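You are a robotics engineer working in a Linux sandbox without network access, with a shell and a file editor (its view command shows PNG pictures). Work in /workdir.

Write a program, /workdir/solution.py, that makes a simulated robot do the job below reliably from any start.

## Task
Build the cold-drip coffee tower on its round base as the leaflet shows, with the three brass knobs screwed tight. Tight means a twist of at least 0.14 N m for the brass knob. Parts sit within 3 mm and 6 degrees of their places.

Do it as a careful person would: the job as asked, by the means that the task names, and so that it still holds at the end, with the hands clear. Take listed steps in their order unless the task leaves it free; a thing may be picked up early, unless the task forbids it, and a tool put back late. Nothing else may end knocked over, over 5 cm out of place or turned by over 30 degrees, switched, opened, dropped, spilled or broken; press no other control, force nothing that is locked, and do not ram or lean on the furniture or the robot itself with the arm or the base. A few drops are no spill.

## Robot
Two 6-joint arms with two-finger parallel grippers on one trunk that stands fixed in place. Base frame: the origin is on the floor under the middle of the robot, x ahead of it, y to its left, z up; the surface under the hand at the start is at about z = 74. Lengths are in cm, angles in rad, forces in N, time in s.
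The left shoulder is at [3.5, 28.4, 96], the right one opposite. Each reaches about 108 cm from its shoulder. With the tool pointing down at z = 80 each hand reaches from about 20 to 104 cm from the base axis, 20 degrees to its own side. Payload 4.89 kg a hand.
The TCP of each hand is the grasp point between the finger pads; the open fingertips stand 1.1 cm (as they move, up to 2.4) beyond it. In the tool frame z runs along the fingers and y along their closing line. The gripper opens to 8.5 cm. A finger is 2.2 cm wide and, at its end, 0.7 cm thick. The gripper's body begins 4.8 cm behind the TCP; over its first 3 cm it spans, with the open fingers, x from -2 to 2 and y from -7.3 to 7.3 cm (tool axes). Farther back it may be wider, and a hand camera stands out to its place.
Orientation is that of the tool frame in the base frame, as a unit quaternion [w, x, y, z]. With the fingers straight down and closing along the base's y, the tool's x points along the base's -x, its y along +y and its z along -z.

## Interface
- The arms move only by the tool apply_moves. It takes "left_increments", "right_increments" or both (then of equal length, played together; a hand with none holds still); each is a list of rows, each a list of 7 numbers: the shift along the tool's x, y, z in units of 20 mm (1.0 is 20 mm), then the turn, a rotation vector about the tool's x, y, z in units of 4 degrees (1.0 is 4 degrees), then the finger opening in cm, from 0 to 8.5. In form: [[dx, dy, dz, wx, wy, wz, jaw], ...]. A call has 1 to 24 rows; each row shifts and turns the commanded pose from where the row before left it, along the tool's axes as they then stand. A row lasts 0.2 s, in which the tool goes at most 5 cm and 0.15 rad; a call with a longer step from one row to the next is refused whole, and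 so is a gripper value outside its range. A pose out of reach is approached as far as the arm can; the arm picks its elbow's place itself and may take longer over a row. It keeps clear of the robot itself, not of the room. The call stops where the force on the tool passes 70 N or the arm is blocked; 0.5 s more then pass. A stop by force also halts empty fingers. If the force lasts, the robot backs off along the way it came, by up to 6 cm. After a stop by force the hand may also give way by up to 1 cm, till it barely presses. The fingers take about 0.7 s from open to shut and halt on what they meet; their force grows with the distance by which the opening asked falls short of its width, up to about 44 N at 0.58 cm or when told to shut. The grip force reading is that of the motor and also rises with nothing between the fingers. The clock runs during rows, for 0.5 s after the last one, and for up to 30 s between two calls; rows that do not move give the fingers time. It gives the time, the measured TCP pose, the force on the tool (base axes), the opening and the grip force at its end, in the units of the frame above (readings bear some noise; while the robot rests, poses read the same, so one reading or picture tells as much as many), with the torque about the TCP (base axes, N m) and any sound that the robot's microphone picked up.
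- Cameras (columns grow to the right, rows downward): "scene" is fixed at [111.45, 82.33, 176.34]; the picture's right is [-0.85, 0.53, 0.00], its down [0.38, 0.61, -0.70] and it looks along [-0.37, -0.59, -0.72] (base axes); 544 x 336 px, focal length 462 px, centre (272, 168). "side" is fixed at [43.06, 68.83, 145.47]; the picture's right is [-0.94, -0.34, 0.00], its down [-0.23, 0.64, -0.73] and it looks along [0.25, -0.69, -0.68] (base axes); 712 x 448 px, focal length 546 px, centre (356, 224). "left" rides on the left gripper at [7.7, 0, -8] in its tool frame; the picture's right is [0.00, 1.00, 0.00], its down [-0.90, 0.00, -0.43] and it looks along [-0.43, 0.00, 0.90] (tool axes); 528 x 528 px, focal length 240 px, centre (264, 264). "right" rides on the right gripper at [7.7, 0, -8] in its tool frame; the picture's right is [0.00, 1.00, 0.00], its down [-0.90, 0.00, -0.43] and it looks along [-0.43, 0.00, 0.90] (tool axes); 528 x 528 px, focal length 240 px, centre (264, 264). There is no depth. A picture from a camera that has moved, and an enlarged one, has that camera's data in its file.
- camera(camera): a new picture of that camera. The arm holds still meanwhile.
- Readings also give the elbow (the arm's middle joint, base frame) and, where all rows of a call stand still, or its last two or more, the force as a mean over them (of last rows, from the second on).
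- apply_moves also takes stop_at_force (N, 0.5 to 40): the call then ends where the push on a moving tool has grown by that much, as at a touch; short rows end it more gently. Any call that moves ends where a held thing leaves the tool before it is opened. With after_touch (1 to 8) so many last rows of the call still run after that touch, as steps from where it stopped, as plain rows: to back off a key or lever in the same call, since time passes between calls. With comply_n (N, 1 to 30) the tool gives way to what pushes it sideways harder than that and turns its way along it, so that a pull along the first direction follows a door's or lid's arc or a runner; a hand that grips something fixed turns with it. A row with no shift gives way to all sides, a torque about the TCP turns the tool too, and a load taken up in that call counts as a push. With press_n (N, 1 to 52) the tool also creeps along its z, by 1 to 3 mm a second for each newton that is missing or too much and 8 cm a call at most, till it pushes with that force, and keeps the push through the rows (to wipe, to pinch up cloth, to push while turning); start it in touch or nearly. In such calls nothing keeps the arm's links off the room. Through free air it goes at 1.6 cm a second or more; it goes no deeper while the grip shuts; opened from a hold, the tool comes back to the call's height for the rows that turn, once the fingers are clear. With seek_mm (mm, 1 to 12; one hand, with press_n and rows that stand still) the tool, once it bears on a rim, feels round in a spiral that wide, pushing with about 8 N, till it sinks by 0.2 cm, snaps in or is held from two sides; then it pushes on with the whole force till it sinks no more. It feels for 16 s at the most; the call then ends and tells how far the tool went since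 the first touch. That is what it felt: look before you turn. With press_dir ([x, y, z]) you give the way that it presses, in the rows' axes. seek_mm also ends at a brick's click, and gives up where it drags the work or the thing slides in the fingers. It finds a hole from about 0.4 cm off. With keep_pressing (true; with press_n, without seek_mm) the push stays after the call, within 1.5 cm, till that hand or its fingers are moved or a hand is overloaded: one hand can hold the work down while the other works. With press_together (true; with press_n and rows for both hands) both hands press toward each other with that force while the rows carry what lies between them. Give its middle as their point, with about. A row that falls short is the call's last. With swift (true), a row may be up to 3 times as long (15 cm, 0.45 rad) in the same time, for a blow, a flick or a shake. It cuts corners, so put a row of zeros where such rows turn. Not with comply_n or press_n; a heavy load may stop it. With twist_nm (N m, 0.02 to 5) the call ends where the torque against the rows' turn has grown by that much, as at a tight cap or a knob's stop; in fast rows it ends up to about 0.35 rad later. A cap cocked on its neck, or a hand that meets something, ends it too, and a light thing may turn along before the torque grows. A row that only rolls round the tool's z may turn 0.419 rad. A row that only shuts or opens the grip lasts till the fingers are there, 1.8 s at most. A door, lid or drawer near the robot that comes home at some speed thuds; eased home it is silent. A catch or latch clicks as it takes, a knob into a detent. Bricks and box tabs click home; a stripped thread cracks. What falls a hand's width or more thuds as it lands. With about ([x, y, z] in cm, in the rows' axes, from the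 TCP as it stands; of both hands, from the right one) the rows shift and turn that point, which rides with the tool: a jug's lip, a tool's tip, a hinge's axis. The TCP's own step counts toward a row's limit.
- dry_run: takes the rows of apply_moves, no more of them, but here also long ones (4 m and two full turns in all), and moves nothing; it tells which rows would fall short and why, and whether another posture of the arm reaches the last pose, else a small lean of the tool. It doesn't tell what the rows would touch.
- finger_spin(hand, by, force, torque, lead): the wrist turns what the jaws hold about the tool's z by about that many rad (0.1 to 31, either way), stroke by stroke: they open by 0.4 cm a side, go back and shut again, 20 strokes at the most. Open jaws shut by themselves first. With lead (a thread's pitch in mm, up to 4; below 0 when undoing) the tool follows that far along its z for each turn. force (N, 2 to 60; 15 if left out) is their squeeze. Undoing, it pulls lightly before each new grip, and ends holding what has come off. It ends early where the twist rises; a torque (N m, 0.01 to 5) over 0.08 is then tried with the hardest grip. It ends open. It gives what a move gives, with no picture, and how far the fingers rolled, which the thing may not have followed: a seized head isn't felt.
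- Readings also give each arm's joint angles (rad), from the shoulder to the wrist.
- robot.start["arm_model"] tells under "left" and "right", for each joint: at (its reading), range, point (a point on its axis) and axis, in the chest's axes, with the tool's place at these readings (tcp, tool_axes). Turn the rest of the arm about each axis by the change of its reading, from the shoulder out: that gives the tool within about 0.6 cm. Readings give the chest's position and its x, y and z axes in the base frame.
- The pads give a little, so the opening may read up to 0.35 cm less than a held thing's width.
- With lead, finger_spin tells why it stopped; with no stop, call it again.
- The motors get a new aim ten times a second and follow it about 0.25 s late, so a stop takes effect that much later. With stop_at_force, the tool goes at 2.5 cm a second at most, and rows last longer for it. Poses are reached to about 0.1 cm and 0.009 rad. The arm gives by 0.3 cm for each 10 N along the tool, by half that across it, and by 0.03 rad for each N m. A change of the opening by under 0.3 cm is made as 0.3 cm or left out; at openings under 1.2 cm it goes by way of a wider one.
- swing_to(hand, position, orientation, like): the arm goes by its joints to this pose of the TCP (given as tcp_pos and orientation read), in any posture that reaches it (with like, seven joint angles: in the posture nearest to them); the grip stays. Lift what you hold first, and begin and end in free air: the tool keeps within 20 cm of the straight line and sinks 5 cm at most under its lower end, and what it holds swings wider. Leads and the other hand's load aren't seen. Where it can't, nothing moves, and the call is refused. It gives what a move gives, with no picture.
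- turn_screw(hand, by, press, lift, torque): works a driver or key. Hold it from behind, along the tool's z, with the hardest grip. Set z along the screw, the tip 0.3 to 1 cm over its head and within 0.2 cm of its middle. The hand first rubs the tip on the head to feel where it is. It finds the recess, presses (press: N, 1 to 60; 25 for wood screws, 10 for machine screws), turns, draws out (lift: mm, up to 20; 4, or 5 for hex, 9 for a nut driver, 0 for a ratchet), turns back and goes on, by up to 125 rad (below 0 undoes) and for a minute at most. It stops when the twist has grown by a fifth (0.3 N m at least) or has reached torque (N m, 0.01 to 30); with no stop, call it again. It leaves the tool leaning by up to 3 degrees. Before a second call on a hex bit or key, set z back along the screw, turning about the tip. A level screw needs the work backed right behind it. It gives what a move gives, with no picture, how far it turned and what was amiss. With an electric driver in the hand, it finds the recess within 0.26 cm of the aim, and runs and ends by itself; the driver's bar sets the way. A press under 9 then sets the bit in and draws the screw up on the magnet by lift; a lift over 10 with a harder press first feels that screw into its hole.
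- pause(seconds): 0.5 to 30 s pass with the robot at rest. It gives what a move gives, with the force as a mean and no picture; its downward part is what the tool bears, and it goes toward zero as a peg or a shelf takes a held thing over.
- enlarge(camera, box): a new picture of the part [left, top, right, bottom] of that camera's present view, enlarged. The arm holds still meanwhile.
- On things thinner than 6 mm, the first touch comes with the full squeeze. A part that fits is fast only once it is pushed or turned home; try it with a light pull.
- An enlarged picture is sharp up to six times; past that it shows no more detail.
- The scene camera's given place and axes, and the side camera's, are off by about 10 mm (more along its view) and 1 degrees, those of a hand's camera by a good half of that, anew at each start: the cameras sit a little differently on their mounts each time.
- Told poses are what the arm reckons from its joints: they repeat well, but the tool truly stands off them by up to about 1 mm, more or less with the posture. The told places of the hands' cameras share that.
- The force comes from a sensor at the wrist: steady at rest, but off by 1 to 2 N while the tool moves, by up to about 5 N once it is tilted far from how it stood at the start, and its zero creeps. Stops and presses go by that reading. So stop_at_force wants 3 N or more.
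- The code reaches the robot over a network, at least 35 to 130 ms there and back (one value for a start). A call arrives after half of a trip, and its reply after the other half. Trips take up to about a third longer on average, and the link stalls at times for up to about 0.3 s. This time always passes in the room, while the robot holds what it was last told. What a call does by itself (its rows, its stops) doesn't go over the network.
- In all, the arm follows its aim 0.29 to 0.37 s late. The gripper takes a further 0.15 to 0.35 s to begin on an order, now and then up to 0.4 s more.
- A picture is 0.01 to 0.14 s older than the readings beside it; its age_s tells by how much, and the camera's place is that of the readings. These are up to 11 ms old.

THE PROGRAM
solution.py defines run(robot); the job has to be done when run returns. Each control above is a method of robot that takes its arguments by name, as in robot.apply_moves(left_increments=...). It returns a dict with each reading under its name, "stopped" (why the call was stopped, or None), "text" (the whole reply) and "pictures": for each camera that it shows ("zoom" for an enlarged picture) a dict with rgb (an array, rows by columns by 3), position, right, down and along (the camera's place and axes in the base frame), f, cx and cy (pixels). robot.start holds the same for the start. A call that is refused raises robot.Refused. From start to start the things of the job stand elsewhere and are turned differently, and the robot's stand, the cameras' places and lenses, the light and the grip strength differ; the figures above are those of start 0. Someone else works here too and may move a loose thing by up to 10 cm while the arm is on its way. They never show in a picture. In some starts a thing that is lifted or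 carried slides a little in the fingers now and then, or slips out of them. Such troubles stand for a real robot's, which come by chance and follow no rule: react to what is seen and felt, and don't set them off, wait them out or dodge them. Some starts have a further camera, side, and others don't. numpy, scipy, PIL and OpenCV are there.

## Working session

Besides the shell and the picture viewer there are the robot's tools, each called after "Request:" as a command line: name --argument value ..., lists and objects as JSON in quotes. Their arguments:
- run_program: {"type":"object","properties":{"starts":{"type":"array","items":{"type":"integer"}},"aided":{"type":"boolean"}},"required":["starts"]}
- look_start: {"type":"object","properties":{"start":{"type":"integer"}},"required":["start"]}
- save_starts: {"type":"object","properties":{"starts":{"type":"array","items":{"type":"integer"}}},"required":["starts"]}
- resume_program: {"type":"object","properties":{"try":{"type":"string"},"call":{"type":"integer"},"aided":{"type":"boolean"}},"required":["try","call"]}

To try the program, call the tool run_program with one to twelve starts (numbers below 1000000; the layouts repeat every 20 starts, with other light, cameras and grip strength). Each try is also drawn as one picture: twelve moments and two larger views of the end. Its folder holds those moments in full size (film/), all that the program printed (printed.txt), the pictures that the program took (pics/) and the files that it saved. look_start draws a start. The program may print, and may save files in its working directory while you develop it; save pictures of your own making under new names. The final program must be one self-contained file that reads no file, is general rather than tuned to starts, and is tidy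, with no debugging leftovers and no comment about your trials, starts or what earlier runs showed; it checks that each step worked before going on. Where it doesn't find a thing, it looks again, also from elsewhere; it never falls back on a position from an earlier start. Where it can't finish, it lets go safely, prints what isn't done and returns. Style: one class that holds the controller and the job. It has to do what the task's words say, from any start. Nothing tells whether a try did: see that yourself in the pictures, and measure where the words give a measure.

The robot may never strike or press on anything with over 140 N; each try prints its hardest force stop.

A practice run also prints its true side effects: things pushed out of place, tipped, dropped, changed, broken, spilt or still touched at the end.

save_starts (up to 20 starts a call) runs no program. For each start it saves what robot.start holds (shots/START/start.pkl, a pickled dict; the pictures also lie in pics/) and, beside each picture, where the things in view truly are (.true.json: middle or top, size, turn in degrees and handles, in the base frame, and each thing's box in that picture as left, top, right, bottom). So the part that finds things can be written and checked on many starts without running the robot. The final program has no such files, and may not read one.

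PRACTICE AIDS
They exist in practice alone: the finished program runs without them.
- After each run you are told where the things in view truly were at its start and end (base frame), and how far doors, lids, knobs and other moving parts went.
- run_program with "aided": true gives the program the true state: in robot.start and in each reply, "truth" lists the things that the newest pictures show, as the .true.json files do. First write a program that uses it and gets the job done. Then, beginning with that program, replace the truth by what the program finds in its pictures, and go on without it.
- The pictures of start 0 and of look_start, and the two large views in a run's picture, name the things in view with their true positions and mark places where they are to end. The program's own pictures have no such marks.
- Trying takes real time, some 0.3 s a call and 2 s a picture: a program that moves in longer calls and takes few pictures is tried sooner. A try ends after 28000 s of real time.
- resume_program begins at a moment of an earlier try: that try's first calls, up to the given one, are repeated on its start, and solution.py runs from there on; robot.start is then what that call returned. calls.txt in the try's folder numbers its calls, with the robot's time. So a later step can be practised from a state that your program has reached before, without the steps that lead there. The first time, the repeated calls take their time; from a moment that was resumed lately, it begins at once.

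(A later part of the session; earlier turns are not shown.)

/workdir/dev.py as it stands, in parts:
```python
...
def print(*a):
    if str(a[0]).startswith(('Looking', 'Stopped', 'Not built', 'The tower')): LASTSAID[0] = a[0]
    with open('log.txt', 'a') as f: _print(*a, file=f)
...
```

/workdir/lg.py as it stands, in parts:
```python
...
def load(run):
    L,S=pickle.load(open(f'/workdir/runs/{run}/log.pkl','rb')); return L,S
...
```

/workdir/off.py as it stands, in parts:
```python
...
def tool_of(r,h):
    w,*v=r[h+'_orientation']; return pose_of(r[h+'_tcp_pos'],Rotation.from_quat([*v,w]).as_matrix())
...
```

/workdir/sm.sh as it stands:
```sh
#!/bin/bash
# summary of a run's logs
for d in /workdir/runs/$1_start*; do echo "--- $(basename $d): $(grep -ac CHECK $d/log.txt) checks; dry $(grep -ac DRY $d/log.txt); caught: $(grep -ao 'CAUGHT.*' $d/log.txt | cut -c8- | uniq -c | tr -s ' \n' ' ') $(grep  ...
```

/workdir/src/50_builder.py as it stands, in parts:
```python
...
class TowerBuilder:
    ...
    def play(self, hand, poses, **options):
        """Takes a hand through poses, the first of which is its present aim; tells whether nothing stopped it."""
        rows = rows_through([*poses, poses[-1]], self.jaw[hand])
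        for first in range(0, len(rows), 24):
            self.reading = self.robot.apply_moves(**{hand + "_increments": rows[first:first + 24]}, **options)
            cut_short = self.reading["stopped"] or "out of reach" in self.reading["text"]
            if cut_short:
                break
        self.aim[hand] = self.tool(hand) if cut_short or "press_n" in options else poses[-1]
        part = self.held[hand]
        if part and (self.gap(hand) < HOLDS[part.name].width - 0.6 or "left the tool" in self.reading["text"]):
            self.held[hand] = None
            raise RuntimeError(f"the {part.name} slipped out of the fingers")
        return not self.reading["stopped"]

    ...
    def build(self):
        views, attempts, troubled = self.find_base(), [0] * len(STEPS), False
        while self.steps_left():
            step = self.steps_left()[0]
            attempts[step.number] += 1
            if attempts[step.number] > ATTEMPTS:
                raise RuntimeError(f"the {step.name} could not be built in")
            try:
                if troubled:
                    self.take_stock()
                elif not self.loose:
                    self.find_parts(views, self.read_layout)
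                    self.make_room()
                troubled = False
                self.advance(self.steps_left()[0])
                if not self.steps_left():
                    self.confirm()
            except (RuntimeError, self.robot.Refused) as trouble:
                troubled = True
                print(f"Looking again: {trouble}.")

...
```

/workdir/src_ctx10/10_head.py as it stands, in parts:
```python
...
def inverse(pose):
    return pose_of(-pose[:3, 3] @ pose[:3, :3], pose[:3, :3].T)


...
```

Request:
run_program --starts '[427,429,430,432,433,434,435,436,439,441,445,450]'

```text
start 427: the program ran to its end; ended at 2319 s after 1276 calls; force stops 0; side effects: none; picture: runs/033_start427/film.png
truly, at the start (base frame, cm): tower base middle [74.4, 3.6, 75.2], turned -96.0 degrees; long post middle [63.8, 31.2, 83.2], turned -99.0 degrees; long post middle [62.8, 25.3, 83.2], turned -99.0 degrees; long post middle [61.9, 19.4, 83.2], turned -99.0 degrees; short post middle [57.9, 32.2, 82.4], turned -99.0 degrees; short post middle [56.9, 26.3, 82.4], turned -99.0 degrees; short post middle [55.9, 20.4, 82.4], turned -99.0 degrees; middle shelf middle [87.5, 27.0, 76.3], turned -44.0 degrees; top shelf middle [80.7, -36.8, 75.6], turned 152.0 degrees; cork coaster middle [94.4, 19.1, 74.6], turned 152.0 degrees; drip carafe middle [54.0, -22.8, 77.6], turned -168.0 degrees; funnel lid middle [56.7, -12.0, 74.9], turned 66.0 degrees; brew cylinder middle [56.8, -2.8, 78.3], turned -24.0 degrees; coffee basket middle [55.8, -32.0, 77.3], turned 14.0 degrees; shower disk middle [63.2, -40.5, 74.8], turned 48.0 degrees; water flask middle [64.0, -23.2, 79.0], turned -8.0 degrees
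truly, at the end (base frame, cm): tower base middle [74.4, 3.6, 75.2], turned -96.0 degrees; long post middle [70.8, -1.4, 82.6], turned -125.0 degrees; long post middle [71.9, 9.2, 82.6], turned -156.0 degrees; long post middle [80.6, 3.0, 82.6], turned -97.0 degrees; short post middle [77.0, -2.0, 95.7], turned 110.0 degrees; short post middle [78.1, 8.7, 95.7], turned -39.0 degrees; short post middle [68.3, 4.2, 95.7], turned -9.0 degrees; middle shelf middle [74.4, 3.6, 89.6], turned -36.0 degrees; top shelf middle [74.4, 3.6, 100.5], turned 24.0 degrees; cork coaster middle [74.4, 3.7, 76.6], turned 159.0 degrees; drip carafe middle [74.4, 3.7, 80.8], turned 170.0 degrees; funnel lid middle [74.4, 3.7, 84.7], turned 41.0 degrees; brew cylinder middle [74.4, 3.6, 91.0], turned -30.0 degrees; coffee basket middle [74.3, 3.6, 93.1], turned 27.0 degrees; shower disk middle [74.3, 3.6, 96.6], turned 61.0 degrees; water flask middle [74.4, 3.5, 104.0], turned -14.0 degrees

start 429: the program ran to its end; ended at 2772 s after 1541 calls; force stops 0; side effects: none; picture: runs/033_start429/film.png
truly, at the start (base frame, cm): tower base middle [68.4, 7.6, 75.2], turned -92.0 degrees; long post middle [63.3, 37.6, 83.2], turned -93.0 degrees; long post middle [62.9, 31.6, 83.2], turned -93.0 degrees; long post middle [62.6, 25.6, 83.2], turned -93.0 degrees; short post middle [57.3, 38.0, 82.4], turned -93.0 degrees; short post middle [56.9, 32.0, 82.4], turned -93.0 degrees; short post middle [56.6, 26.0, 82.4], turned -93.0 degrees; middle shelf middle [76.6, 43.4, 74.7], turned -91.0 degrees; top shelf middle [85.7, -20.9, 76.3], turned 81.0 degrees; cork coaster middle [87.2, -6.9, 74.6], turned 0.0 degrees; drip carafe middle [67.8, -8.1,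 77.6], turned -83.0 degrees; funnel lid middle [53.6, -15.0, 74.9], turned -127.0 degrees; brew cylinder middle [57.6, -45.4, 78.3], turned 9.0 degrees; coffee basket middle [66.1, -40.1, 77.3], turned -18.0 degrees; shower disk middle [51.1, -26.3, 74.8], turned 172.0 degrees; water flask middle [59.4, -25.9, 79.0], turned -28.0 degrees
truly, at the end (base frame, cm): tower base middle [68.4, 7.6, 75.2], turned -92.0 degrees; long post middle [74.6, 7.3, 82.7], turned -92.0 degrees; long post middle [65.0, 2.4, 82.6], turned -123.0 degrees; long post middle [65.5, 13.1, 82.6], turned -63.0 degrees; short post middle [71.2, 2.1, 95.7], turned -157.0 degrees; short post middle [62.2, 7.9, 95.7], turned 173.0 degrees; short post middle [71.7, 12.8, 95.7], turned -37.0 degrees; middle shelf middle [68.4, 7.6, 89.6], turned -93.0 degrees; top shelf middle [68.4, 7.6, 100.5], turned 87.0 degrees; cork coaster middle [68.3, 7.6, 76.6], turned -22.0 degrees; drip carafe middle [68.4, 7.6, 80.8], turned -85.0 degrees; funnel lid middle [68.4, 7.6, 84.7], turned -134.0 degrees; brew cylinder middle [68.4, 7.7, 91.0], turned 26.0 degrees; coffee basket middle [68.4, 7.6, 93.1], turned -3.0 degrees; shower disk middle [68.4, 7.6, 96.6], turned -132.0 degrees; water flask middle [68.3, 7.6, 104.0], turned -28.0 degrees

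start 430: the program ran to its end; ended at 1821 s after 1072 calls; force stops 0; side effects: none; picture: runs/033_start430/film.png
truly, at the start (base frame, cm): tower base middle [61.1, -7.7, 75.2], turned -80.0 degrees; long post middle [56.2, 23.8, 83.2], turned -99.0 degrees; long post middle [55.3, 17.9, 83.2], turned -99.0 degrees; long post middle [54.4, 11.9, 83.2], turned -99.0 degrees; short post middle [50.3, 24.7, 82.4], turned -99.0 degrees; short post middle [49.4, 18.8, 82.4], turned -99.0 degrees; short post middle [48.5, 12.8, 82.4], turned -99.0 degrees; middle shelf middle [74.7, 13.6, 75.9], turned -168.0 degrees; top shelf middle [80.3, -27.1, 76.3], turned -72.0 degrees; cork coaster middle [82.7, -7.4, 74.6], turned -153.0 degrees; drip carafe middle [57.6, -25.4, 77.6], turned -81.0 degrees; funnel lid middle [48.9, -24.0, 74.9], turned 99.0 degrees; brew cylinder middle [66.7, -33.7, 78.3], turned -82.0 degrees; coffee basket middle [74.6, -44.0, 77.3], turned 110.0 degrees; shower disk middle [49.9, -43.5, 74.8], turned -155.0 degrees; water flask middle [61.6, -62.9, 79.0], turned 36.0 degrees
truly, at the end (base frame, cm): tower base middle [61.1, -7.7, 75.2], turned -80.0 degrees; long post middle [58.9, -13.5, 82.6], turned -112.0 degrees; long post middle [57.1, -2.9, 82.6], turned -50.0 degrees; long post middle [67.2, -6.6, 82.6], turned 11.0 degrees; short post middle [65.0, -12.4, 95.7], turned -144.0 degrees; short post middle [55.0, -8.7, 95.7], turned 6.0 degrees; short post middle [63.3, -1.9, 95.7], turned 66.0 degrees; middle shelf middle [61.1, -7.7, 89.6], turned 160.0 degrees; top shelf middle [61.1, -7.7, 100.5], turned -20.0 degrees; cork coaster middle [61.1, -7.6, 76.6], turned -167.0 degrees; drip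 carafe middle [61.2, -7.7, 80.8], turned -72.0 degrees; funnel lid middle [61.2, -7.7, 84.7], turned 109.0 degrees; brew cylinder middle [61.1, -7.7, 91.0], turned -53.0 degrees; coffee basket middle [61.0, -7.6, 93.1], turned 141.0 degrees; shower disk middle [61.1, -7.6, 96.6], turned -125.0 degrees; water flask middle [61.1, -7.7, 104.0], turned 86.0 degrees

start 432: the program ran to its end; ended at 1087 s after 567 calls; force stops 0; side effects: none; picture: runs/033_start432/film.png
truly, at the start (base frame, cm): tower base middle [68.5, -3.8, 75.2], turned -93.0 degrees; long post middle [59.8, 31.3, 83.2], turned -98.0 degrees; long post middle [59.0, 25.3, 83.2], turned -98.0 degrees; long post middle [58.2, 19.4, 83.2], turned -98.0 degrees; short post middle [53.9, 32.1, 82.4], turned -98.0 degrees; short post middle [53.1, 26.1, 82.4], turned -98.0 degrees; short post middle [52.2, 20.2, 82.4], turned -98.0 degrees; middle shelf middle [81.7, 16.1, 76.1], turned -2.0 degrees; top shelf middle [73.5, -28.3, 76.3], turned -31.0 degrees; cork coaster middle [85.5, -2.3, 74.6], turned -16.0 degrees; drip carafe middle [84.8, -11.6, 77.6], turned 168.0 degrees; funnel lid middle [50.7, -14.8, 74.9], turned 91.0 degrees; brew cylinder middle [56.4, -25.2, 78.3], turned 171.0 degrees; coffee basket middle [60.7, -43.1, 77.3], turned 35.0 degrees; shower disk middle [52.5, -35.0, 74.8], turned -101.0 degrees; water flask middle [69.2, -47.3, 79.0], turned -22.0 degrees
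truly, at the end (base frame, cm): tower base middle [68.5, -3.8, 75.2], turned -93.0 degrees; long post middle [74.7, -4.2, 82.6], turned -93.0 degrees; long post middle [55.1, 25.7, 83.7], turned -98.0 degrees; long post middle [65.7, 1.7, 82.6], turned -63.0 degrees; short post middle [53.9, 32.1, 82.4], turned -98.0 degrees; short post middle [52.1, 26.2, 82.5], turned -98.0 degrees; short post middle [52.2, 20.2, 82.4], turned -98.0 degrees; middle shelf middle [81.7, 16.1, 76.1], turned -2.0 degrees; top shelf middle [73.5, -28.3, 76.3], turned -31.0 degrees; cork coaster middle [68.5, -3.7, 76.6], turned -39.0 degrees; drip carafe middle [68.5, -3.8, 80.8], turned 165.0 degrees; funnel lid middle [68.5, -3.8, 84.7], turned 108.0 degrees; brew cylinder middle [56.4, -25.2, 78.3], turned 171.0 degrees; coffee basket middle [60.7, -43.1, 77.3], turned 35.0 degrees; shower disk middle [52.5, -35.0, 74.8], turned -101.0 degrees; water flask middle [69.2, -47.3, 79.0], turned -22.0 degrees

start 433: the program ran to its end; ended at 2499 s after 1605 calls; force stops 0; side effects: none; picture: runs/033_start433/film.png
truly, at the start (base frame, cm): tower base middle [58.4, 4.1, 75.2], turned -98.0 degrees; long post middle [58.0, 33.7, 83.2], turned -91.0 degrees; long post middle [57.9, 27.7, 83.2], turned -91.0 degrees; long post middle [57.8, 21.7, 83.2], turned -91.0 degrees; short post middle [52.0, 33.8, 82.4], turned -91.0 degrees; short post middle [51.9, 27.8, 82.4], turned -91.0 degrees; short post middle [51.8, 21.8, 82.4], turned -91.0 degrees; middle shelf middle [77.2, 28.1, 76.0], turned 152.0 degrees; top shelf middle [80.0, -13.2, 76.3], turned -94.0 degrees; cork coaster middle [85.3, 5.7, 74.6], turned -28.0 degrees; drip carafe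 middle [59.3, -11.5, 77.6], turned -80.0 degrees; funnel lid middle [45.1, -19.8, 74.9], turned 170.0 degrees; brew cylinder middle [61.8, -30.2, 78.3], turned -117.0 degrees; coffee basket middle [53.5, -22.2, 77.3], turned -65.0 degrees; shower disk middle [50.9, -34.3, 74.8], turned -153.0 degrees; water flask middle [70.0, -36.2, 79.0], turned 5.0 degrees
truly, at the end (base frame, cm): tower base middle [58.4, 4.1, 75.2], turned -98.0 degrees; long post middle [64.5, 3.3, 82.6], turned -98.0 degrees; long post middle [54.6, -0.7, 82.7], turned -38.0 degrees; long post middle [56.1, 9.9, 82.6], turned 112.0 degrees; short post middle [62.3, 9.0, 95.7], turned -128.0 degrees; short post middle [60.7, -1.6, 95.7], turned -72.0 degrees; short post middle [52.3, 5.0, 95.7], turned -12.0 degrees; middle shelf middle [58.4, 4.1, 89.6], turned 142.0 degrees; top shelf middle [58.4, 4.1, 100.5], turned -38.0 degrees; cork coaster middle [58.4, 4.2, 76.6], turned -37.0 degrees; drip carafe middle [58.4, 4.2, 80.8], turned -69.0 degrees; funnel lid middle [58.4, 4.1, 84.7], turned -178.0 degrees; brew cylinder middle [58.3, 4.2, 91.0], turned -84.0 degrees; coffee basket middle [58.3, 4.2, 93.1], turned -53.0 degrees; shower disk middle [58.3, 4.3, 96.6], turned -121.0 degrees; water flask middle [70.0, -36.2, 79.0], turned 5.0 degrees

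start 434: the program ran to its end; ended at 2488 s after 1457 calls; force stops 0; side effects: none; picture: runs/033_start434/film.png
truly, at the start (base frame, cm): tower base middle [67.9, -16.2, 75.2], turned -94.0 degrees; long post middle [56.8, 22.1, 83.2], turned -90.0 degrees; long post middle [56.8, 16.1, 83.2], turned -90.0 degrees; long post middle [56.8, 10.1, 83.2], turned -90.0 degrees; short post middle [50.8, 22.1, 82.4], turned -90.0 degrees; short post middle [50.8, 16.1, 82.4], turned -90.0 degrees; short post middle [50.8, 10.1, 82.4], turned -90.0 degrees; middle shelf middle [75.3, 19.0, 76.3], turned -68.0 degrees; top shelf middle [79.8, -38.7, 75.9], turned -1.0 degrees; cork coaster middle [85.5, -18.1, 74.6], turned -169.0 degrees; drip carafe middle [58.3, -30.8, 77.6], turned 125.0 degrees; funnel lid middle [52.0, -19.8, 74.9], turned 155.0 degrees; brew cylinder middle [70.2, -57.6, 78.3], turned 78.0 degrees; coffee basket middle [49.2, -28.0, 77.3], turned -86.0 degrees; shower disk middle [49.5, -42.7, 74.8], turned -127.0 degrees; water flask middle [62.9, -44.0, 79.0], turned -100.0 degrees
truly, at the end (base frame, cm): tower base middle [67.9, -16.2, 75.2], turned -94.0 degrees; long post middle [74.1, -16.6, 82.6], turned -95.0 degrees; long post middle [64.4, -21.3, 82.6], turned -35.0 degrees; long post middle [65.2, -10.6, 82.6], turned -65.0 degrees; short post middle [71.4, -11.1, 95.7], turned -127.0 degrees; short post middle [70.6, -21.8, 95.7], turned 22.0 degrees; short post middle [61.7, -15.7, 95.7], turned -8.0 degrees; middle shelf middle [67.9, -16.2, 89.6], turned -94.0 degrees; top shelf middle [67.9, -16.2, 100.5], turned -34.0 degrees; cork coaster middle [68.0, -16.2, 76.6], turned -170.0 degrees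; drip carafe middle [68.0, -16.2, 80.8], turned 147.0 degrees; funnel lid middle [68.0, -16.2, 84.7], turned -149.0 degrees; brew cylinder middle [67.9, -16.2, 91.0], turned 89.0 degrees; coffee basket middle [67.9, -16.1, 93.1], turned -91.0 degrees; shower disk middle [67.9, -16.0, 96.6], turned -109.0 degrees; water flask middle [67.9, -16.2, 104.0], turned -84.0 degrees

start 435: the program ran to its end; ended at 4917 s after 2753 calls; force stops 0; side effects: none; picture: runs/033_start435/film.png
truly, at the start (base frame, cm): tower base middle [73.2, -0.5, 75.2], turned -96.0 degrees; long post middle [71.3, 31.2, 83.2], turned -115.0 degrees; long post middle [68.8, 25.8, 83.2], turned -115.0 degrees; long post middle [66.3, 20.4, 83.2], turned -115.0 degrees; short post middle [65.9, 33.8, 82.4], turned -115.0 degrees; short post middle [63.4, 28.3, 82.4], turned -115.0 degrees; short post middle [60.9, 22.9, 82.4], turned -115.0 degrees; middle shelf middle [92.3, 24.3, 75.9], turned -81.0 degrees; top shelf middle [91.6, -32.2, 75.6], turned 131.0 degrees; cork coaster middle [96.1, 4.0, 74.6], turned -108.0 degrees; drip carafe middle [69.6, -16.7, 77.6], turned -175.0 degrees; funnel lid middle [56.9, -2.7, 74.9], turned -116.0 degrees; brew cylinder middle [57.1, -38.1, 78.3], turned 54.0 degrees; coffee basket middle [49.0, -24.8, 77.3], turned -38.0 degrees; shower disk middle [53.2, -50.7, 74.8], turned 11.0 degrees; water flask middle [72.0, -41.2, 79.0], turned 137.0 degrees
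truly, at the end (base frame, cm): tower base middle [73.3, -0.4, 75.2], turned -96.0 degrees; long post middle [70.8, 5.3, 82.6], turned 115.0 degrees; long post middle [69.7, -5.4, 82.6], turned 144.0 degrees; long post middle [79.5, -1.1, 82.6], turned -97.0 degrees; short post middle [67.2, 0.3, 95.7], turned 170.0 degrees; short post middle [75.8, -6.1, 95.7], turned 110.0 degrees; short post middle [77.0, 4.6, 95.7], turned -130.0 degrees; middle shelf middle [73.3, -0.4, 89.6], turned -36.0 degrees; top shelf middle [73.3, -0.4, 100.5], turned 144.0 degrees; cork coaster middle [73.3, -0.4, 76.6], turned -141.0 degrees; drip carafe middle [73.4, -0.4, 80.8], turned 79.0 degrees; funnel lid middle [73.3, -0.3, 84.7], turned 107.0 degrees; brew cylinder middle [73.3, -0.5, 91.0], turned 67.0 degrees; coffee basket middle [73.3, -0.5, 93.1], turned -25.0 degrees; water flask middle [73.3, -0.4, 104.0], turned 151.0 degrees; valve stem middle [73.2, -0.3, 105.9], turned -147.0 degrees

start 436: the program ran to its end; ended at 1885 s after 1131 calls; force stops 0; side effects: none; picture: runs/033_start436/film.png
truly, at the start (base frame, cm): tower base middle [72.9, 12.0, 75.2], turned -81.0 degrees; long post middle [59.6, 41.5, 83.2], turned -81.0 degrees; long post middle [60.5, 35.6, 83.2], turned -81.0 degrees; long post middle [61.4, 29.7, 83.2], turned -81.0 degrees; short post middle [53.7, 40.6, 82.4], turned -81.0 degrees; short post middle [54.6, 34.7, 82.4], turned -81.0 degrees; short post middle [55.5, 28.8, 82.4], turned -81.0 degrees; middle shelf middle [76.4, 40.6, 76.0], turned 134.0 degrees; top shelf middle [90.3, -7.5, 75.9], turned 8.0 degrees; cork coaster middle [86.6, 23.8, 74.6], turned 67.0 degrees; drip carafe middle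 [73.8, -6.4, 77.6], turned -85.0 degrees; funnel lid middle [63.9, -3.2, 74.9], turned -173.0 degrees; brew cylinder middle [57.3, 14.0, 78.3], turned -165.0 degrees; coffee basket middle [63.2, -15.4, 77.3], turned 107.0 degrees; shower disk middle [70.0, -28.3, 74.8], turned -72.0 degrees; water flask middle [83.9, -31.0, 79.0], turned 140.0 degrees
truly, at the end (base frame, cm): tower base middle [72.9, 12.0, 75.2], turned -81.0 degrees; long post middle [70.6, 6.2, 82.6], turned -112.0 degrees; long post middle [69.0, 16.8, 82.6], turned -51.0 degrees; long post middle [79.0, 12.9, 82.6], turned 98.0 degrees; short post middle [76.7, 7.1, 95.7], turned -56.0 degrees; short post middle [66.8, 11.1, 95.7], turned 4.0 degrees; short post middle [75.2, 17.8, 95.7], turned -25.0 degrees; middle shelf middle [72.9, 12.0, 89.6], turned 98.0 degrees; top shelf middle [72.9, 12.0, 100.5], turned 98.0 degrees; cork coaster middle [72.9, 12.0, 76.6], turned 55.0 degrees; drip carafe middle [73.0, 12.0, 80.8], turned -77.0 degrees; funnel lid middle [73.0, 12.0, 84.7], turned -165.0 degrees; brew cylinder middle [72.9, 12.0, 91.0], turned -137.0 degrees; coffee basket middle [72.9, 12.1, 93.1], turned 116.0 degrees; shower disk middle [72.8, 12.0, 96.6], turned -95.0 degrees; water flask middle [72.8, 12.0, 104.0], turned 168.0 degrees

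start 439: the program ran to its end; ended at 1406 s after 731 calls; force stops 0; side effects: none; picture: runs/033_start439/film.png
truly, at the start (base frame, cm): tower base middle [67.1, 0.1, 75.2], turned -101.0 degrees; long post middle [64.3, 34.4, 83.2], turned -81.0 degrees; long post middle [65.2, 28.5, 83.2], turned -81.0 degrees; long post middle [66.1, 22.5, 83.2], turned -81.0 degrees; short post middle [58.3, 33.4, 82.4], turned -81.0 degrees; short post middle [59.3, 27.5, 82.4], turned -81.0 degrees; short post middle [60.2, 21.6, 82.4], turned -81.0 degrees; middle shelf middle [86.1, 25.7, 76.0], turned -174.0 degrees; top shelf middle [75.6, -25.2, 76.3], turned 37.0 degrees; cork coaster middle [85.2, -5.5, 74.6], turned 68.0 degrees; drip carafe middle [83.9, 5.6, 77.6], turned 76.0 degrees; funnel lid middle [59.2, -17.0, 74.9], turned -18.0 degrees; brew cylinder middle [49.4, -24.5, 78.3], turned 60.0 degrees; coffee basket middle [51.9, -12.9, 77.3], turned -8.0 degrees; shower disk middle [52.8, -47.1, 74.8], turned 145.0 degrees; water flask middle [48.6, -33.9, 79.0], turned 44.0 degrees
truly, at the end (base frame, cm): tower base middle [67.1, 0.1, 75.2], turned -101.0 degrees; long post middle [73.1, -1.1, 82.7], turned -100.0 degrees; long post middle [63.0, -4.6, 82.7], turned -40.0 degrees; long post middle [65.0, 5.9, 82.6], turned -70.0 degrees; short post middle [58.3, 33.4, 82.4], turned -81.0 degrees; short post middle [59.3, 27.5, 82.4], turned -81.0 degrees; short post middle [60.2, 21.6, 82.4], turned -81.0 degrees; middle shelf middle [67.0, 0.1, 89.6], turned 139.0 degrees; top shelf middle [75.6, -25.2, 76.3], turned 37.0 degrees; cork coaster middle [67.1, 0.1, 76.6], turned 64.0 degrees; drip carafe middle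 [67.1, 0.1, 80.8], turned 66.0 degrees; funnel lid middle [67.2, 0.1, 84.7], turned 12.0 degrees; brew cylinder middle [66.3, 0.0, 93.4], turned 54.0 degrees; coffee basket middle [51.9, -12.9, 77.3], turned -8.0 degrees; shower disk middle [52.8, -47.1, 74.8], turned 145.0 degrees; water flask middle [48.6, -33.9, 79.0], turned 44.0 degrees

start 441: the program ran to its end; ended at 2667 s after 1313 calls; force stops 0; side effects: dt mid on the floor; dt tube on the floor; dt basket on the floor; picture: runs/033_start441/film.png
truly, at the start (base frame, cm): tower base middle [66.4, -1.9, 75.2], turned -103.0 degrees; long post middle [63.7, 31.9, 83.2], turned -102.0 degrees; long post middle [62.4, 26.1, 83.2], turned -102.0 degrees; long post middle [61.2, 20.2, 83.2], turned -102.0 degrees; short post middle [57.8, 33.2, 82.4], turned -102.0 degrees; short post middle [56.6, 27.3, 82.4], turned -102.0 degrees; short post middle [55.3, 21.5, 82.4], turned -102.0 degrees; middle shelf middle [76.2, 26.2, 76.3], turned -105.0 degrees; top shelf middle [75.2, -30.1, 76.0], turned -104.0 degrees; cork coaster middle [83.5, 6.0, 74.6], turned -46.0 degrees; drip carafe middle [51.9, -2.8, 77.6], turned -94.0 degrees; funnel lid middle [45.3, -11.2, 74.9], turned 49.0 degrees; brew cylinder middle [52.3, -24.9, 78.3], turned 99.0 degrees; coffee basket middle [43.0, -23.5, 77.3], turned -117.0 degrees; shower disk middle [62.3, -40.9, 74.8], turned 44.0 degrees; water flask middle [47.6, -33.0, 79.0], turned 163.0 degrees
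truly, at the end (base frame, cm): tower base middle [65.9, -1.5, 75.2], turned -98.0 degrees; long post middle [72.1, -2.4, 82.6], turned -99.0 degrees; long post middle [53.5, 3.5, 76.3], turned -38.0 degrees; long post middle [48.8, -9.2, 75.0], turned -109.0 degrees; short post middle [57.8, 33.2, 82.4], turned -102.0 degrees; short post middle [56.6, 27.3, 82.4], turned -102.0 degrees; short post middle [55.3, 21.5, 82.4], turned -102.0 degrees; middle shelf middle [40.3, -3.8, 0.7], turned -103.0 degrees; top shelf middle [75.2, -30.1, 76.0], turned -104.0 degrees; cork coaster middle [66.0, -1.6, 76.6], turned -34.0 degrees; drip carafe middle [66.0, -1.6, 80.8], turned -62.0 degrees; funnel lid middle [65.9, -1.5, 84.7], turned 88.0 degrees; brew cylinder middle [40.0, 13.1, 3.0], turned 8.0 degrees; coffee basket middle [-36.5, 85.5, 2.2], turned 13.0 degrees; shower disk middle [62.3, -40.9, 74.8], turned 44.0 degrees; water flask middle [47.6, -33.0, 79.0], turned 163.0 degrees

start 445: the program ran to its end; ended at 2049 s after 1249 calls; force stops 0; side effects: dt lid is still touched; picture: runs/033_start445/film.png
truly, at the start (base frame, cm): tower base middle [58.2, -3.7, 75.2], turned -104.0 degrees; long post middle [53.7, 28.7, 83.2], turned -88.0 degrees; long post middle [53.9, 22.7, 83.2], turned -88.0 degrees; long post middle [54.2, 16.7, 83.2], turned -88.0 degrees; short post middle [47.7, 28.5, 82.4], turned -88.0 degrees; short post middle [47.9, 22.5, 82.4], turned -88.0 degrees; short post middle [48.2, 16.5, 82.4], turned -88.0 degrees; middle shelf middle [75.7, 20.6, 76.2], turned 118.0 degrees; top shelf middle [77.5, -26.4, 75.9], turned -97.0 degrees; cork coaster middle [81.5, -5.5, 74.6], turned 53.0 degrees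; drip carafe middle [64.5, -41.8, 77.6], turned -119.0 degrees; funnel lid middle [49.1, -18.9, 74.9], turned -109.0 degrees; brew cylinder middle [55.1, -27.8, 78.3], turned 6.0 degrees; coffee basket middle [45.7, -36.2, 77.3], turned -106.0 degrees; shower disk middle [59.8, -56.9, 74.8], turned 96.0 degrees; water flask middle [54.4, -45.0, 79.0], turned -128.0 degrees
truly, at the end (base frame, cm): tower base middle [58.2, -3.7, 75.2], turned -104.0 degrees; long post middle [64.2, -5.2, 82.6], turned -105.0 degrees; long post middle [53.9, -8.2, 82.6], turned -134.0 degrees; long post middle [56.5, 2.3, 82.6], turned -75.0 degrees; short post middle [62.6, 0.8, 95.7], turned -48.0 degrees; short post middle [60.0, -9.7, 95.7], turned -78.0 degrees; short post middle [52.2, -2.2, 95.7], turned -18.0 degrees; middle shelf middle [58.2, -3.7, 89.6], turned 136.0 degrees; top shelf middle [58.2, -3.7, 100.5], turned -44.0 degrees; cork coaster middle [58.2, -3.7, 76.6], turned 39.0 degrees; drip carafe middle [58.3, -3.6, 80.8], turned -93.0 degrees; funnel lid middle [58.3, -3.6, 84.7], turned -82.0 degrees; brew cylinder middle [58.3, -3.7, 91.0], turned 12.0 degrees; coffee basket middle [58.3, -3.7, 93.1], turned -80.0 degrees; shower disk middle [58.2, -3.7, 96.6], turned -63.0 degrees; water flask middle [58.3, -3.6, 104.0], turned -103.0 degrees
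ended: too many catches

start 450: the program ran to its end; ended at 1939 s after 1175 calls; force stops 0; side effects: none; picture: runs/033_start450/film.png
truly, at the start (base frame, cm): tower base middle [61.1, -7.7, 75.2], turned -80.0 degrees; long post middle [56.2, 23.8, 83.2], turned -99.0 degrees; long post middle [55.3, 17.9, 83.2], turned -99.0 degrees; long post middle [54.4, 11.9, 83.2], turned -99.0 degrees; short post middle [50.3, 24.7, 82.4], turned -99.0 degrees; short post middle [49.4, 18.8, 82.4], turned -99.0 degrees; short post middle [48.5, 12.8, 82.4], turned -99.0 degrees; middle shelf middle [74.7, 13.6, 75.9], turned -168.0 degrees; top shelf middle [80.3, -27.1, 76.3], turned -72.0 degrees; cork coaster middle [82.7, -7.4, 74.6], turned -153.0 degrees; drip carafe middle [57.6, -25.4, 77.6], turned -81.0 degrees; funnel lid middle [48.9, -24.0, 74.9], turned 99.0 degrees; brew cylinder middle [66.7, -33.7, 78.3], turned -82.0 degrees; coffee basket middle [74.6, -44.0, 77.3], turned 110.0 degrees; shower disk middle [49.9, -43.5, 74.8], turned -155.0 degrees; water flask middle [61.6, -62.9, 79.0], turned 36.0 degrees
truly, at the end (base frame, cm): tower base middle [61.1, -7.7, 75.2], turned -80.0 degrees; long post middle [59.0, -13.5, 82.6], turned -21.0 degrees; long post middle [57.1, -2.9, 82.6], turned -50.0 degrees; long post middle [67.2, -6.6, 82.6], turned 11.0 degrees; short post middle [65.0, -12.4, 95.7], turned -144.0 degrees; short post middle [55.0, -8.7, 95.7], turned 6.0 degrees; short post middle [63.2, -1.8, 95.7], turned -24.0 degrees; middle shelf middle [61.1, -7.7, 89.6], turned 160.0 degrees; top shelf middle [61.1, -7.7, 100.5], turned -20.0 degrees; cork coaster middle [61.1, -7.7, 76.6], turned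 -163.0 degrees; drip carafe middle [61.2, -7.6, 80.8], turned -72.0 degrees; funnel lid middle [61.2, -7.6, 84.7], turned 110.0 degrees; brew cylinder middle [61.0, -7.6, 91.0], turned -52.0 degrees; coffee basket middle [61.1, -7.6, 93.1], turned 142.0 degrees; shower disk middle [61.1, -7.6, 96.6], turned -132.0 degrees; water flask middle [61.1, -7.6, 104.0], turned 86.0 degrees
```

```bash
cd /workdir; ./sm.sh 033 14 | sed 's/Looking again: /  /; s/ out of the fingers//' | cut -c1-140
```

```text
--- 033_start427: 21 checks; dry 0; caught:  calls 1276 real 6079 s cpu 671
  the carafe slipped.
  the top shelf slipped.
   inspect short post q0.08 mm[-1.31 -1.6   0.37] lean 1.0 REJECTED
  the valve stem slipped.
--- 033_start429: 19 checks; dry 0; caught:  1 knob  calls 1541 real 6649 s cpu 533
  the knob is not where it was.
  the funnel slipped.
  the short post slipped.
  the flask lid slipped.
  there is no clear way for the left hand.
Stopped: the flask lid could not be built in.
Not built in: flask lid.
--- 033_start430: 20 checks; dry 0; caught:  8 flask lid  calls 1072 real 5161 s cpu 301
  the coaster slipped.
  the short post slipped.
  the flask lid slipped.
--- 033_start432: 5 checks; dry 1; caught:  calls 567 real 3158 s cpu 827
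  the long post slipped.
Stopped: the long post is nowhere to be seen.
Not built in: long post, middle shelf, brew cylinder, basket, shower disk, short post, short post, short post, top shelf, knob, knob, knob, 
--- 033_start433: 16 checks; dry 2; caught:  1 knob  calls 1605 real 6339 s cpu 582
  the long post slipped.
  the middle shelf slipped.
  the short post slipped.
  the knob slipped.
  the knob was not found.
Stopped: the knob is nowhere to be seen.
Not built in: knob, flask, valve stem, flask lid.
--- 033_start434: 20 checks; dry 3; caught:  1 short post 1 flask lid  calls 1457 real 6289 s cpu 384
  the carafe slipped.
  the short post slipped.
  the knob slipped.
--- 033_start435: 23 checks; dry 5; caught:  1 brew cylinder 1 knob 4 flask lid  calls 2753 real 9765 s cpu 1144
  the funnel slipped.
  the top shelf slipped.
  the middle shelf is not where it was.
  the funnel is not where it was.
  the funnel did not stay where it was put.
   inspect carafe q0.05 mm[-0.67  1.89  1.33] lean 0.7 REJECTED
   CHECK carafe q0.34 mm[-0.19  1.17 -3.61] lean 0.2 REJECTED
  the carafe does not sit in its place.
   inspect coaster q0.21 mm[ 2.01  0.41 -2.33] lean 0.5 REJECTED
  the fingers did not get hold of the funnel.
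  the top shelf slipped.
  the knob slipped.
--- 033_start436: 20 checks; dry 0; caught:  calls 1131 real 5013 s cpu 222
  the long post slipped.
  the basket is not where it was.
  the shower disk slipped.
  the knob slipped.
--- 033_start439: 7 checks; dry 1; caught:  calls 731 real 3442 s cpu 638
  the long post slipped.
  the brew cylinder slipped.
Stopped: the brew cylinder is nowhere to be seen.
Not built in: brew cylinder, basket, shower disk, short post, short post, short post, top shelf, knob, knob, knob, flask, valve stem, flask 
--- 033_start441: 8 checks; dry 2; caught:  calls 1313 real 5563 s cpu 1108
  the funnel slipped.
  the basket slipped.
  the basket did not stay where it was put.
  the middle shelf is not where it stood.
Stopped: the brew cylinder is nowhere to be seen.
Not built in: brew cylinder, basket, shower disk, short post, short post, short post, top shelf, knob, knob, knob, flask, valve stem, flask 
--- 033_start445: 19 checks; dry 0; caught:  17 flask lid  calls 1249 real 6021 s cpu 502
  the long post slipped.
  the shower disk slipped.
  the knob slipped.
  the flask is not where it was.
ended: too many catches
--- 033_start450: 20 checks; dry 1; caught:  1 flask lid  calls 1175 real 5158 s cpu 259
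  the long post slipped.
  the shower disk is not where it was.
  the shower disk slipped.
  the knob slipped.
```

```bash
cd /workdir && awk '/CHECK flask q/{on=1} on' runs/033_start445/log.txt | sed 's/  */ /g' | grep -av "joint flask \[\|hand flask\|apply_" | cut -c1-125 | head -52
```

```text
 CHECK flask q0.59 mm[ 0.03 -0.68 -0.13] lean 0.0 
== valve stem #1054 t1766 cpu429 left grade 16.9 pick [50.5 32.9 88. ] lean [0. 0.] yaw -8 goal [58.1 -3.7 99.4] axis [0. 0. 
 fit valve stem [1057] q0.84 d[1.43 0.3 0.02] r[ 1.6 -0.6 -0. ]
 fit valve stem [1060] q0.89 d[ 3.14 -0.22 -0.16] r[-0. -1.5 -0. ]
 gap 1.16 F[-0.4, -0.6, 2.4]
 joint valve stem [1068, 1069] q0.85 d[-0.19 0.03 0.34] r[ 0.1 0.1 -0. ] 0.61
 SLID hand valve stem q0.85 mm[-0.1 -0.6 0.1] r[-0. 2.2 -0. ]
 joint valve stem [1071, 1072] q0.80 d[-0.09 0.26 0.44] r[0.2 0.2 0. ] 0.61
 hand valve stem q0.80 mm[-0.3 0. -0.4] r[-0.1 0.2 0. ]
 over seat 8.60 
 over seat 4.22 
 joint valve stem [1079, 1080] q0.82 d[-0.34 -0.19 -0.65] r[-0.1 -0.1 -0. ] 0.66
 hand valve stem q0.82 mm[ 0.4 -0.3 0.6] r[ 0. -0.1 -0. ]
 over seat 2.48 
 over seat -0.04 
 release over seat -0.04
 joint valve stem [1087, 1088] q0.69 d[ 0.09 0.17 -0.95] r[ 0.4 -1.5 -0. ] 0.69
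 CHECK valve stem q0.54 mm[ 0.39 -0.04 -0.78] lean 1.6 
== flask lid #1090 t1828 cpu436 right grade 16.5 pick [ 51.1 -56.7 76.9] lean [0. 0.] yaw -20 goal [ 58.1 -3.7 108.3] axis [-
 fit flask lid [1094] q0.92 d[-0.85 1.25 -0.01] r[0. 0. 0.]
 fit flask lid [1097] q0.95 d[ 0.15 0.15 -0.02] r[0. 0. 0.]
 gap 5.73 F[-0.3, -0.3, 0.2]
 joint flask lid [1105, 1106] q0.75 d[ 0.03 -0.04 -0.16] r[ 0. 0. -0.] 0.70 0.69
 joint flask lid [1108, 1109] q0.78 d[-0.13 0.02 -0.19] r[-0.2 0.5 -0. ] 0.70 0.67
 over seat 3.37 
 over seat 1.50 
 joint flask lid [1113, 1114] q0.79 d[-0.05 0.03 -0.38] r[-0.4 0.8 -0. ] 0.66 0.57
 joint flask lid [1116, 1117] q0.78 d[0. 0.12 0.24] r[-0.1 0.1 -0. ] 0.66 0.59
 over seat 0.64 CAUGHT flask lid
 joint flask lid [1124, 1125] q0.74 d[-0.16 -0.1 0.16] r[-0.2 0.4 0. ] 0.68 0.58
 joint flask lid [1127, 1128] q0.79 d[-0.25 -0.19 -0.64] r[-0.6 1.2 0. ] 0.68 0.59
 joint flask lid [1130, 1131] q0.77 d[-0.22 -0.11 -0.13] r[-0.1 0.3 0. ] 0.67 0.59
 over seat 0.52 CAUGHT flask lid
 joint flask lid [1138, 1139] q0.75 d[ 0.16 -0.09 -0.07] r[ 0.3 -0.6 -0. ] 0.67 0.62
 joint flask lid [1141, 1142] q0.73 d[ 0.21 -0.06 -0.17] r[ 0.2 -0.4 0. ] 0.67 0.63
 over seat 0.85 CAUGHT flask lid
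 joint flask lid [1149, 1150] q0.75 d[-0.06 -0.26 0.29] r[ 0.1 -0.3 0. ] 0.66 0.60
 over seat 0.89 CAUGHT flask lid
 joint flask lid [1154, 1155] q0.72 d[-0.01 -0.12 0.08] r[ 0. -0.1 0. ] 0.66 0.60
 over seat 0.88 CAUGHT flask lid
 joint flask lid [1159, 1160] q0.71 d[-0.04 -0.08 0.23] r[ 0. -0. 0.] 0.66 0.60
 over seat 0.89 CAUGHT flask lid
 joint flask lid [1167, 1168] q0.72 d[-0.06 -0.07 0.21] r[-0. 0. -0.] 0.66 0.60
 over seat 0.71 CAUGHT flask lid
 joint flask lid [1175, 1176] q0.67 d[ 0.18 0.07 -0.01] r[ 0.3 -0.6 0. ] 0.68 0.63
 joint flask lid [1178, 1179] q0.68 d[ 0.16 0.26 -0.44] r[ 0.2 -0.4 -0. ] 0.69 0.60
 over seat 0.89 CAUGHT flask lid
 joint flask lid [1186, 1187] q0.70 d[0.04 0.08 0.14] r[ 0.1 -0.3 0. ] 0.70 0.62
 over seat 0.85 CAUGHT flask lid
 joint flask lid [1194, 1195] q0.72 d[ 0.01 -0.11 0.15] r[ 0. -0. 0.] 0.69 0.61
 over seat 0.92 CAUGHT flask lid
 joint flask lid [1202, 1203] q0.73 d[ 0.03 -0.01 0.08] r[ 0.1 -0.2 0. ] 0.69 0.59
```

```bash
cd /workdir && cat > t125.py <<'E'
from off import *
import sys
run=sys.argv[1]; L,S=load(run)
lid=flask=None; last=None
for e in L:
    if e[0]=='fit' and e[2]=='flask lid' and len(e[1])==2: lid=inverse(e[1][0]['tool'])@e[4][0]; h=e[1][0]['hand']
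    if e[0]=='fit' and e[2]=='flask': flask=e[4][0]
    if e[0]=='fit' and e[2]=='valve stem': stem=e[4][0]
    if e[0]=='call' and lid is not None and e[3].get('stop_at_force')==5.0:
        r=e[4]; p=tool_of(r,h)@lid; d=(p-flask)[:3,3]
        print(e[1],'off',(d[:2]*10).round(1),'h %.2f'%(d[2]-9.2),'lean',np.degrees(p[:2,2]).round(1),'flask',flask[:2,3].round(2),'stem',np.degrees(stem[:2,2]).round(1),r[h+'_ft_force'],r[h+'_moment'],'STOP' if r['stopped'] else '')
E
python3 t125.py 033_start445; python3 t125.py 033_start430; python3 t125.py 032_start445;  python3 lg.py 033_start445 1116 1117 1154 1155
```

```text
1111 off [-2.9 -0.6] h 3.37 lean [0.2 0.1] flask [58.16 -3.72] stem [-1.6 -0.5] [-0.5, -0.2, 0.3] [0.06, -0.08, 0.04] 
1112 off [-2.6 -0.9] h 1.50 lean [0.2 0.1] flask [58.16 -3.72] stem [-1.6 -0.5] [-0.5, -0.1, 0.3] [0.06, -0.08, 0.03] 
1122 off [ 0.7 -0.2] h 0.64 lean [-0.1  0.5] flask [58.15 -3.71] stem [-0.1  0. ] [-0.2, -0.3, -0.1] [0.07, -0.04, 0.03] STOP
1136 off [-0.4 -0.3] h 0.52 lean [ 0.2 -0.2] flask [58.16 -3.7 ] stem [-0.2  0.1] [-1.0, 0.0, 1.0] [-0.01, -0.06, 0.03] STOP
1147 off [0.5 1.2] h 0.85 lean [-0.2  0.1] flask [58.16 -3.72] stem [0.8 0.7] [-0.2, -0.8, 0.8] [0.12, -0.05, 0.04] STOP
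1152 off [-1.1  0.3] h 0.89 lean [ 0.  -0.4] flask [58.17 -3.69] stem [0.6 0.9] [-0.1, -0.4, 1.2] [0.05, -0.1, 0.04] STOP
1157 off [-1.1 -0.3] h 0.88 lean [ 0.2 -0.1] flask [58.14 -3.69] stem [-0.3  1.2] [-0.9, -0.6, 0.8] [0.12, -0.14, 0.04] STOP
1165 off [-0.6 -0.2] h 0.89 lean [-0.2  0.2] flask [58.13 -3.69] stem [-0.1  1.7] [-0.3, -0.1, 1.1] [0.09, -0.07, 0.04] STOP
1173 off [ 0.5 -0.9] h 0.71 lean [0.2 0.2] flask [58.15 -3.67] stem [0.3 1.8] [-0.8, -0.9, 1.8] [0.12, -0.09, 0.03] STOP
1184 off [1.2 0.2] h 0.89 lean [-0.3 -0.1] flask [58.19 -3.69] stem [0.2 1.1] [-0.7, -0.4, 1.5] [0.1, -0.1, 0.05] STOP
1192 off [ 0.2 -0.6] h 0.85 lean [ 0.2 -0.1] flask [58.17 -3.67] stem [0.8 1.1] [-1.2, -0.4, 0.8] [0.09, -0.14, 0.05] STOP
1200 off [-0.2  0. ] h 0.92 lean [0.1 0. ] flask [58.18 -3.69] stem [0.6 0.7] [-0.3, -0.9, -0.3] [0.08, -0.15, 0.04] STOP
1207 off [-0.3  0.9] h 1.00 lean [-0.4 -0.3] flask [58.17 -3.69] stem [0.3 1. ] [-0.4, -0.9, 1.3] [0.14, -0.1, 0.04] STOP
1215 off [-0.1  0.2] h 0.97 lean [0.1 0.1] flask [58.16 -3.67] stem [0.  1.2] [-0.6, -0.5, 1.8] [0.12, -0.13, 0.05] STOP
1221 off [-1.  -0.4] h 0.95 lean [0.3 0.2] flask [58.16 -3.66] stem [-0.2  1.3] [-0.8, -0.6, 1.4] [0.11, -0.14, 0.05] STOP
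1226 off [-0.2 -1.4] h 0.70 lean [-0.5 -0.1] flask [58.16 -3.66] stem [-0.6  0.8] [-1.8, -0.5, 0.9] [0.12, -0.15, 0.05] STOP
1233 off [ 0.3 -0.6] h 0.83 lean [0.1 0. ] flask [58.17 -3.68] stem [ 0.1 -0.1] [-0.8, 0.0, 1.5] [0.08, -0.1, 0.04] STOP
1241 off [ 1.4 -0.4] h 0.90 lean [0.1 0. ] flask [58.17 -3.67] stem [0.4 0. ] [-1.6, 0.2, 1.5] [0.1, -0.15, 0.06] STOP
1249 off [0.2 1.2] h 0.96 lean [-0.1 -0. ] flask [58.19 -3.69] stem [1.2 0.2] [-0.7, -0.9, 1.6] [0.17, -0.15, 0.04] STOP
980 off [-0.4 -3.8] h 3.39 lean [0.2 0. ] flask [61.  -7.6] stem [-0.2 -1.8] [0.8, -1.0, 0.2] [0.15, 0.09, 0.0] 
981 off [-1.1 -3.3] h 1.54 lean [0.2 0. ] flask [61.  -7.6] stem [-0.2 -1.8] [1.0, -0.3, 0.5] [0.06, 0.14, 0.01] 
988 off [ 0.6 -1. ] h 0.79 lean [0.1 0.1] flask [60.99 -7.56] stem [-0.2 -1.7] [1.3, -0.6, 1.7] [0.08, 0.17, -0.01] STOP
996 off [-0.7  0.5] h 0.49 lean [0.1 0.2] flask [61.   -7.56] stem [ 0.2 -1.3] [0.6, -0.3, 1.2] [0.12, 0.13, 0.02] STOP
1007 off [-0.2  1.3] h 0.85 lean [-0.  -0.3] flask [61.02 -7.57] stem [ 0.5 -0.9] [0.7, -1.3, 1.2] [0.18, 0.09, 0.01] STOP
1015 off [-0.9 -0.3] h 0.83 lean [-0.   0.1] flask [61.   -7.56] stem [-0.2 -0.2] [1.9, 0.1, 1.1] [0.0, 0.17, 0.02] STOP
1020 off [-0.4 -0.9] h 0.85 lean [0.1 0.1] flask [61.01 -7.56] stem [-0.8 -0.2] [0.8, 0.0, 0.8] [0.01, 0.09, 0.01] STOP
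1028 off [-0.1 -0.8] h 0.86 lean [-0.3 -0.2] flask [60.99 -7.57] stem [-0.4 -0.3] [2.0, -0.5, 1.5] [0.05, 0.24, 0.01] STOP
1036 off [-0.5  0.7] h 0.58 lean [0.3 0.1] flask [61.   -7.56] stem [-0.4 -1.2] [1.5, -0.1, 1.2] [0.09, 0.19, 0.03] STOP
1047 off [0.9 0.7] h 0.83 lean [-0.3 -0. ] flask [61.01 -7.56] stem [0.1 0. ] [1.0, -0.5, 0.3] [0.08, 0.14, 0.02] STOP
1055 off [-0.2  0.5] h 0.35 lean [ 0.2 -0.2] flask [61.   -7.58] stem [-0.1  0.2] [1.3, 0.0, -0.3] [0.02, 0.17, 0.04] 
1056 off [-0.3  0.8] h 0.13 lean [ 0.2 -0.2] flask [61.   -7.58] stem [-0.1  0.2] [2.1, -0.9, 1.3] [0.13, 0.24, 0.0] STOP
723 off [-3.2 -1. ] h 3.44 lean [0.2 0.3] flask [58.14 -3.77] stem [-1.8 -0.8] [-0.3, 0.2, 0.1] [-0.02, -0.03, 0.05] 
724 off [-3. -1.] h 1.49 lean [0.2 0.3] flask [58.14 -3.77] stem [-1.8 -0.8] [0.6, 0.2, -0.1] [-0.01, 0.09, 0.04] 
729 off [0.2 0.1] h 0.42 lean [0.1 0.3] flask [58.15 -3.75] stem [-1.7 -0.9] [-0.7, -1.0, 1.0] [0.06, 0.04, 0.04] STOP
737 off [-0.5 -0.8] h 0.56 lean [ 0.2 -0. ] flask [58.2  -3.74] stem [-0.3  0.2] [-0.2, -0.4, 1.3] [0.05, 0.0, 0.07] STOP
746 off [0.1 0.6] h 0.79 lean [-0.2 -0.2] flask [58.24 -3.75] stem [-0.1 -0.1] [-0.2, -0.5, 1.6] [0.12, -0.06, 0.06] STOP
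754 off [-0.4 -0.2] h 0.76 lean [0.  0.3] flask [58.24 -3.72] stem [0.4 0.4] [0.0, 0.0, 1.8] [0.08, -0.01, 0.06] STOP
762 off [-0.8 -0.6] h 0.31 lean [ 0.3 -0.1] flask [58.25 -3.72] stem [-0.   0.2] [0.4, -0.8, 0.4] [0.13, -0.09, 0.06] 
763 off [-0.6 -0.7] h 0.26 lean [ 0.3 -0.1] flask [58.25 -3.72] stem [-0.   0.2] [-0.1, 0.0, 1.1] [0.05, -0.06, 0.08] STOP
```

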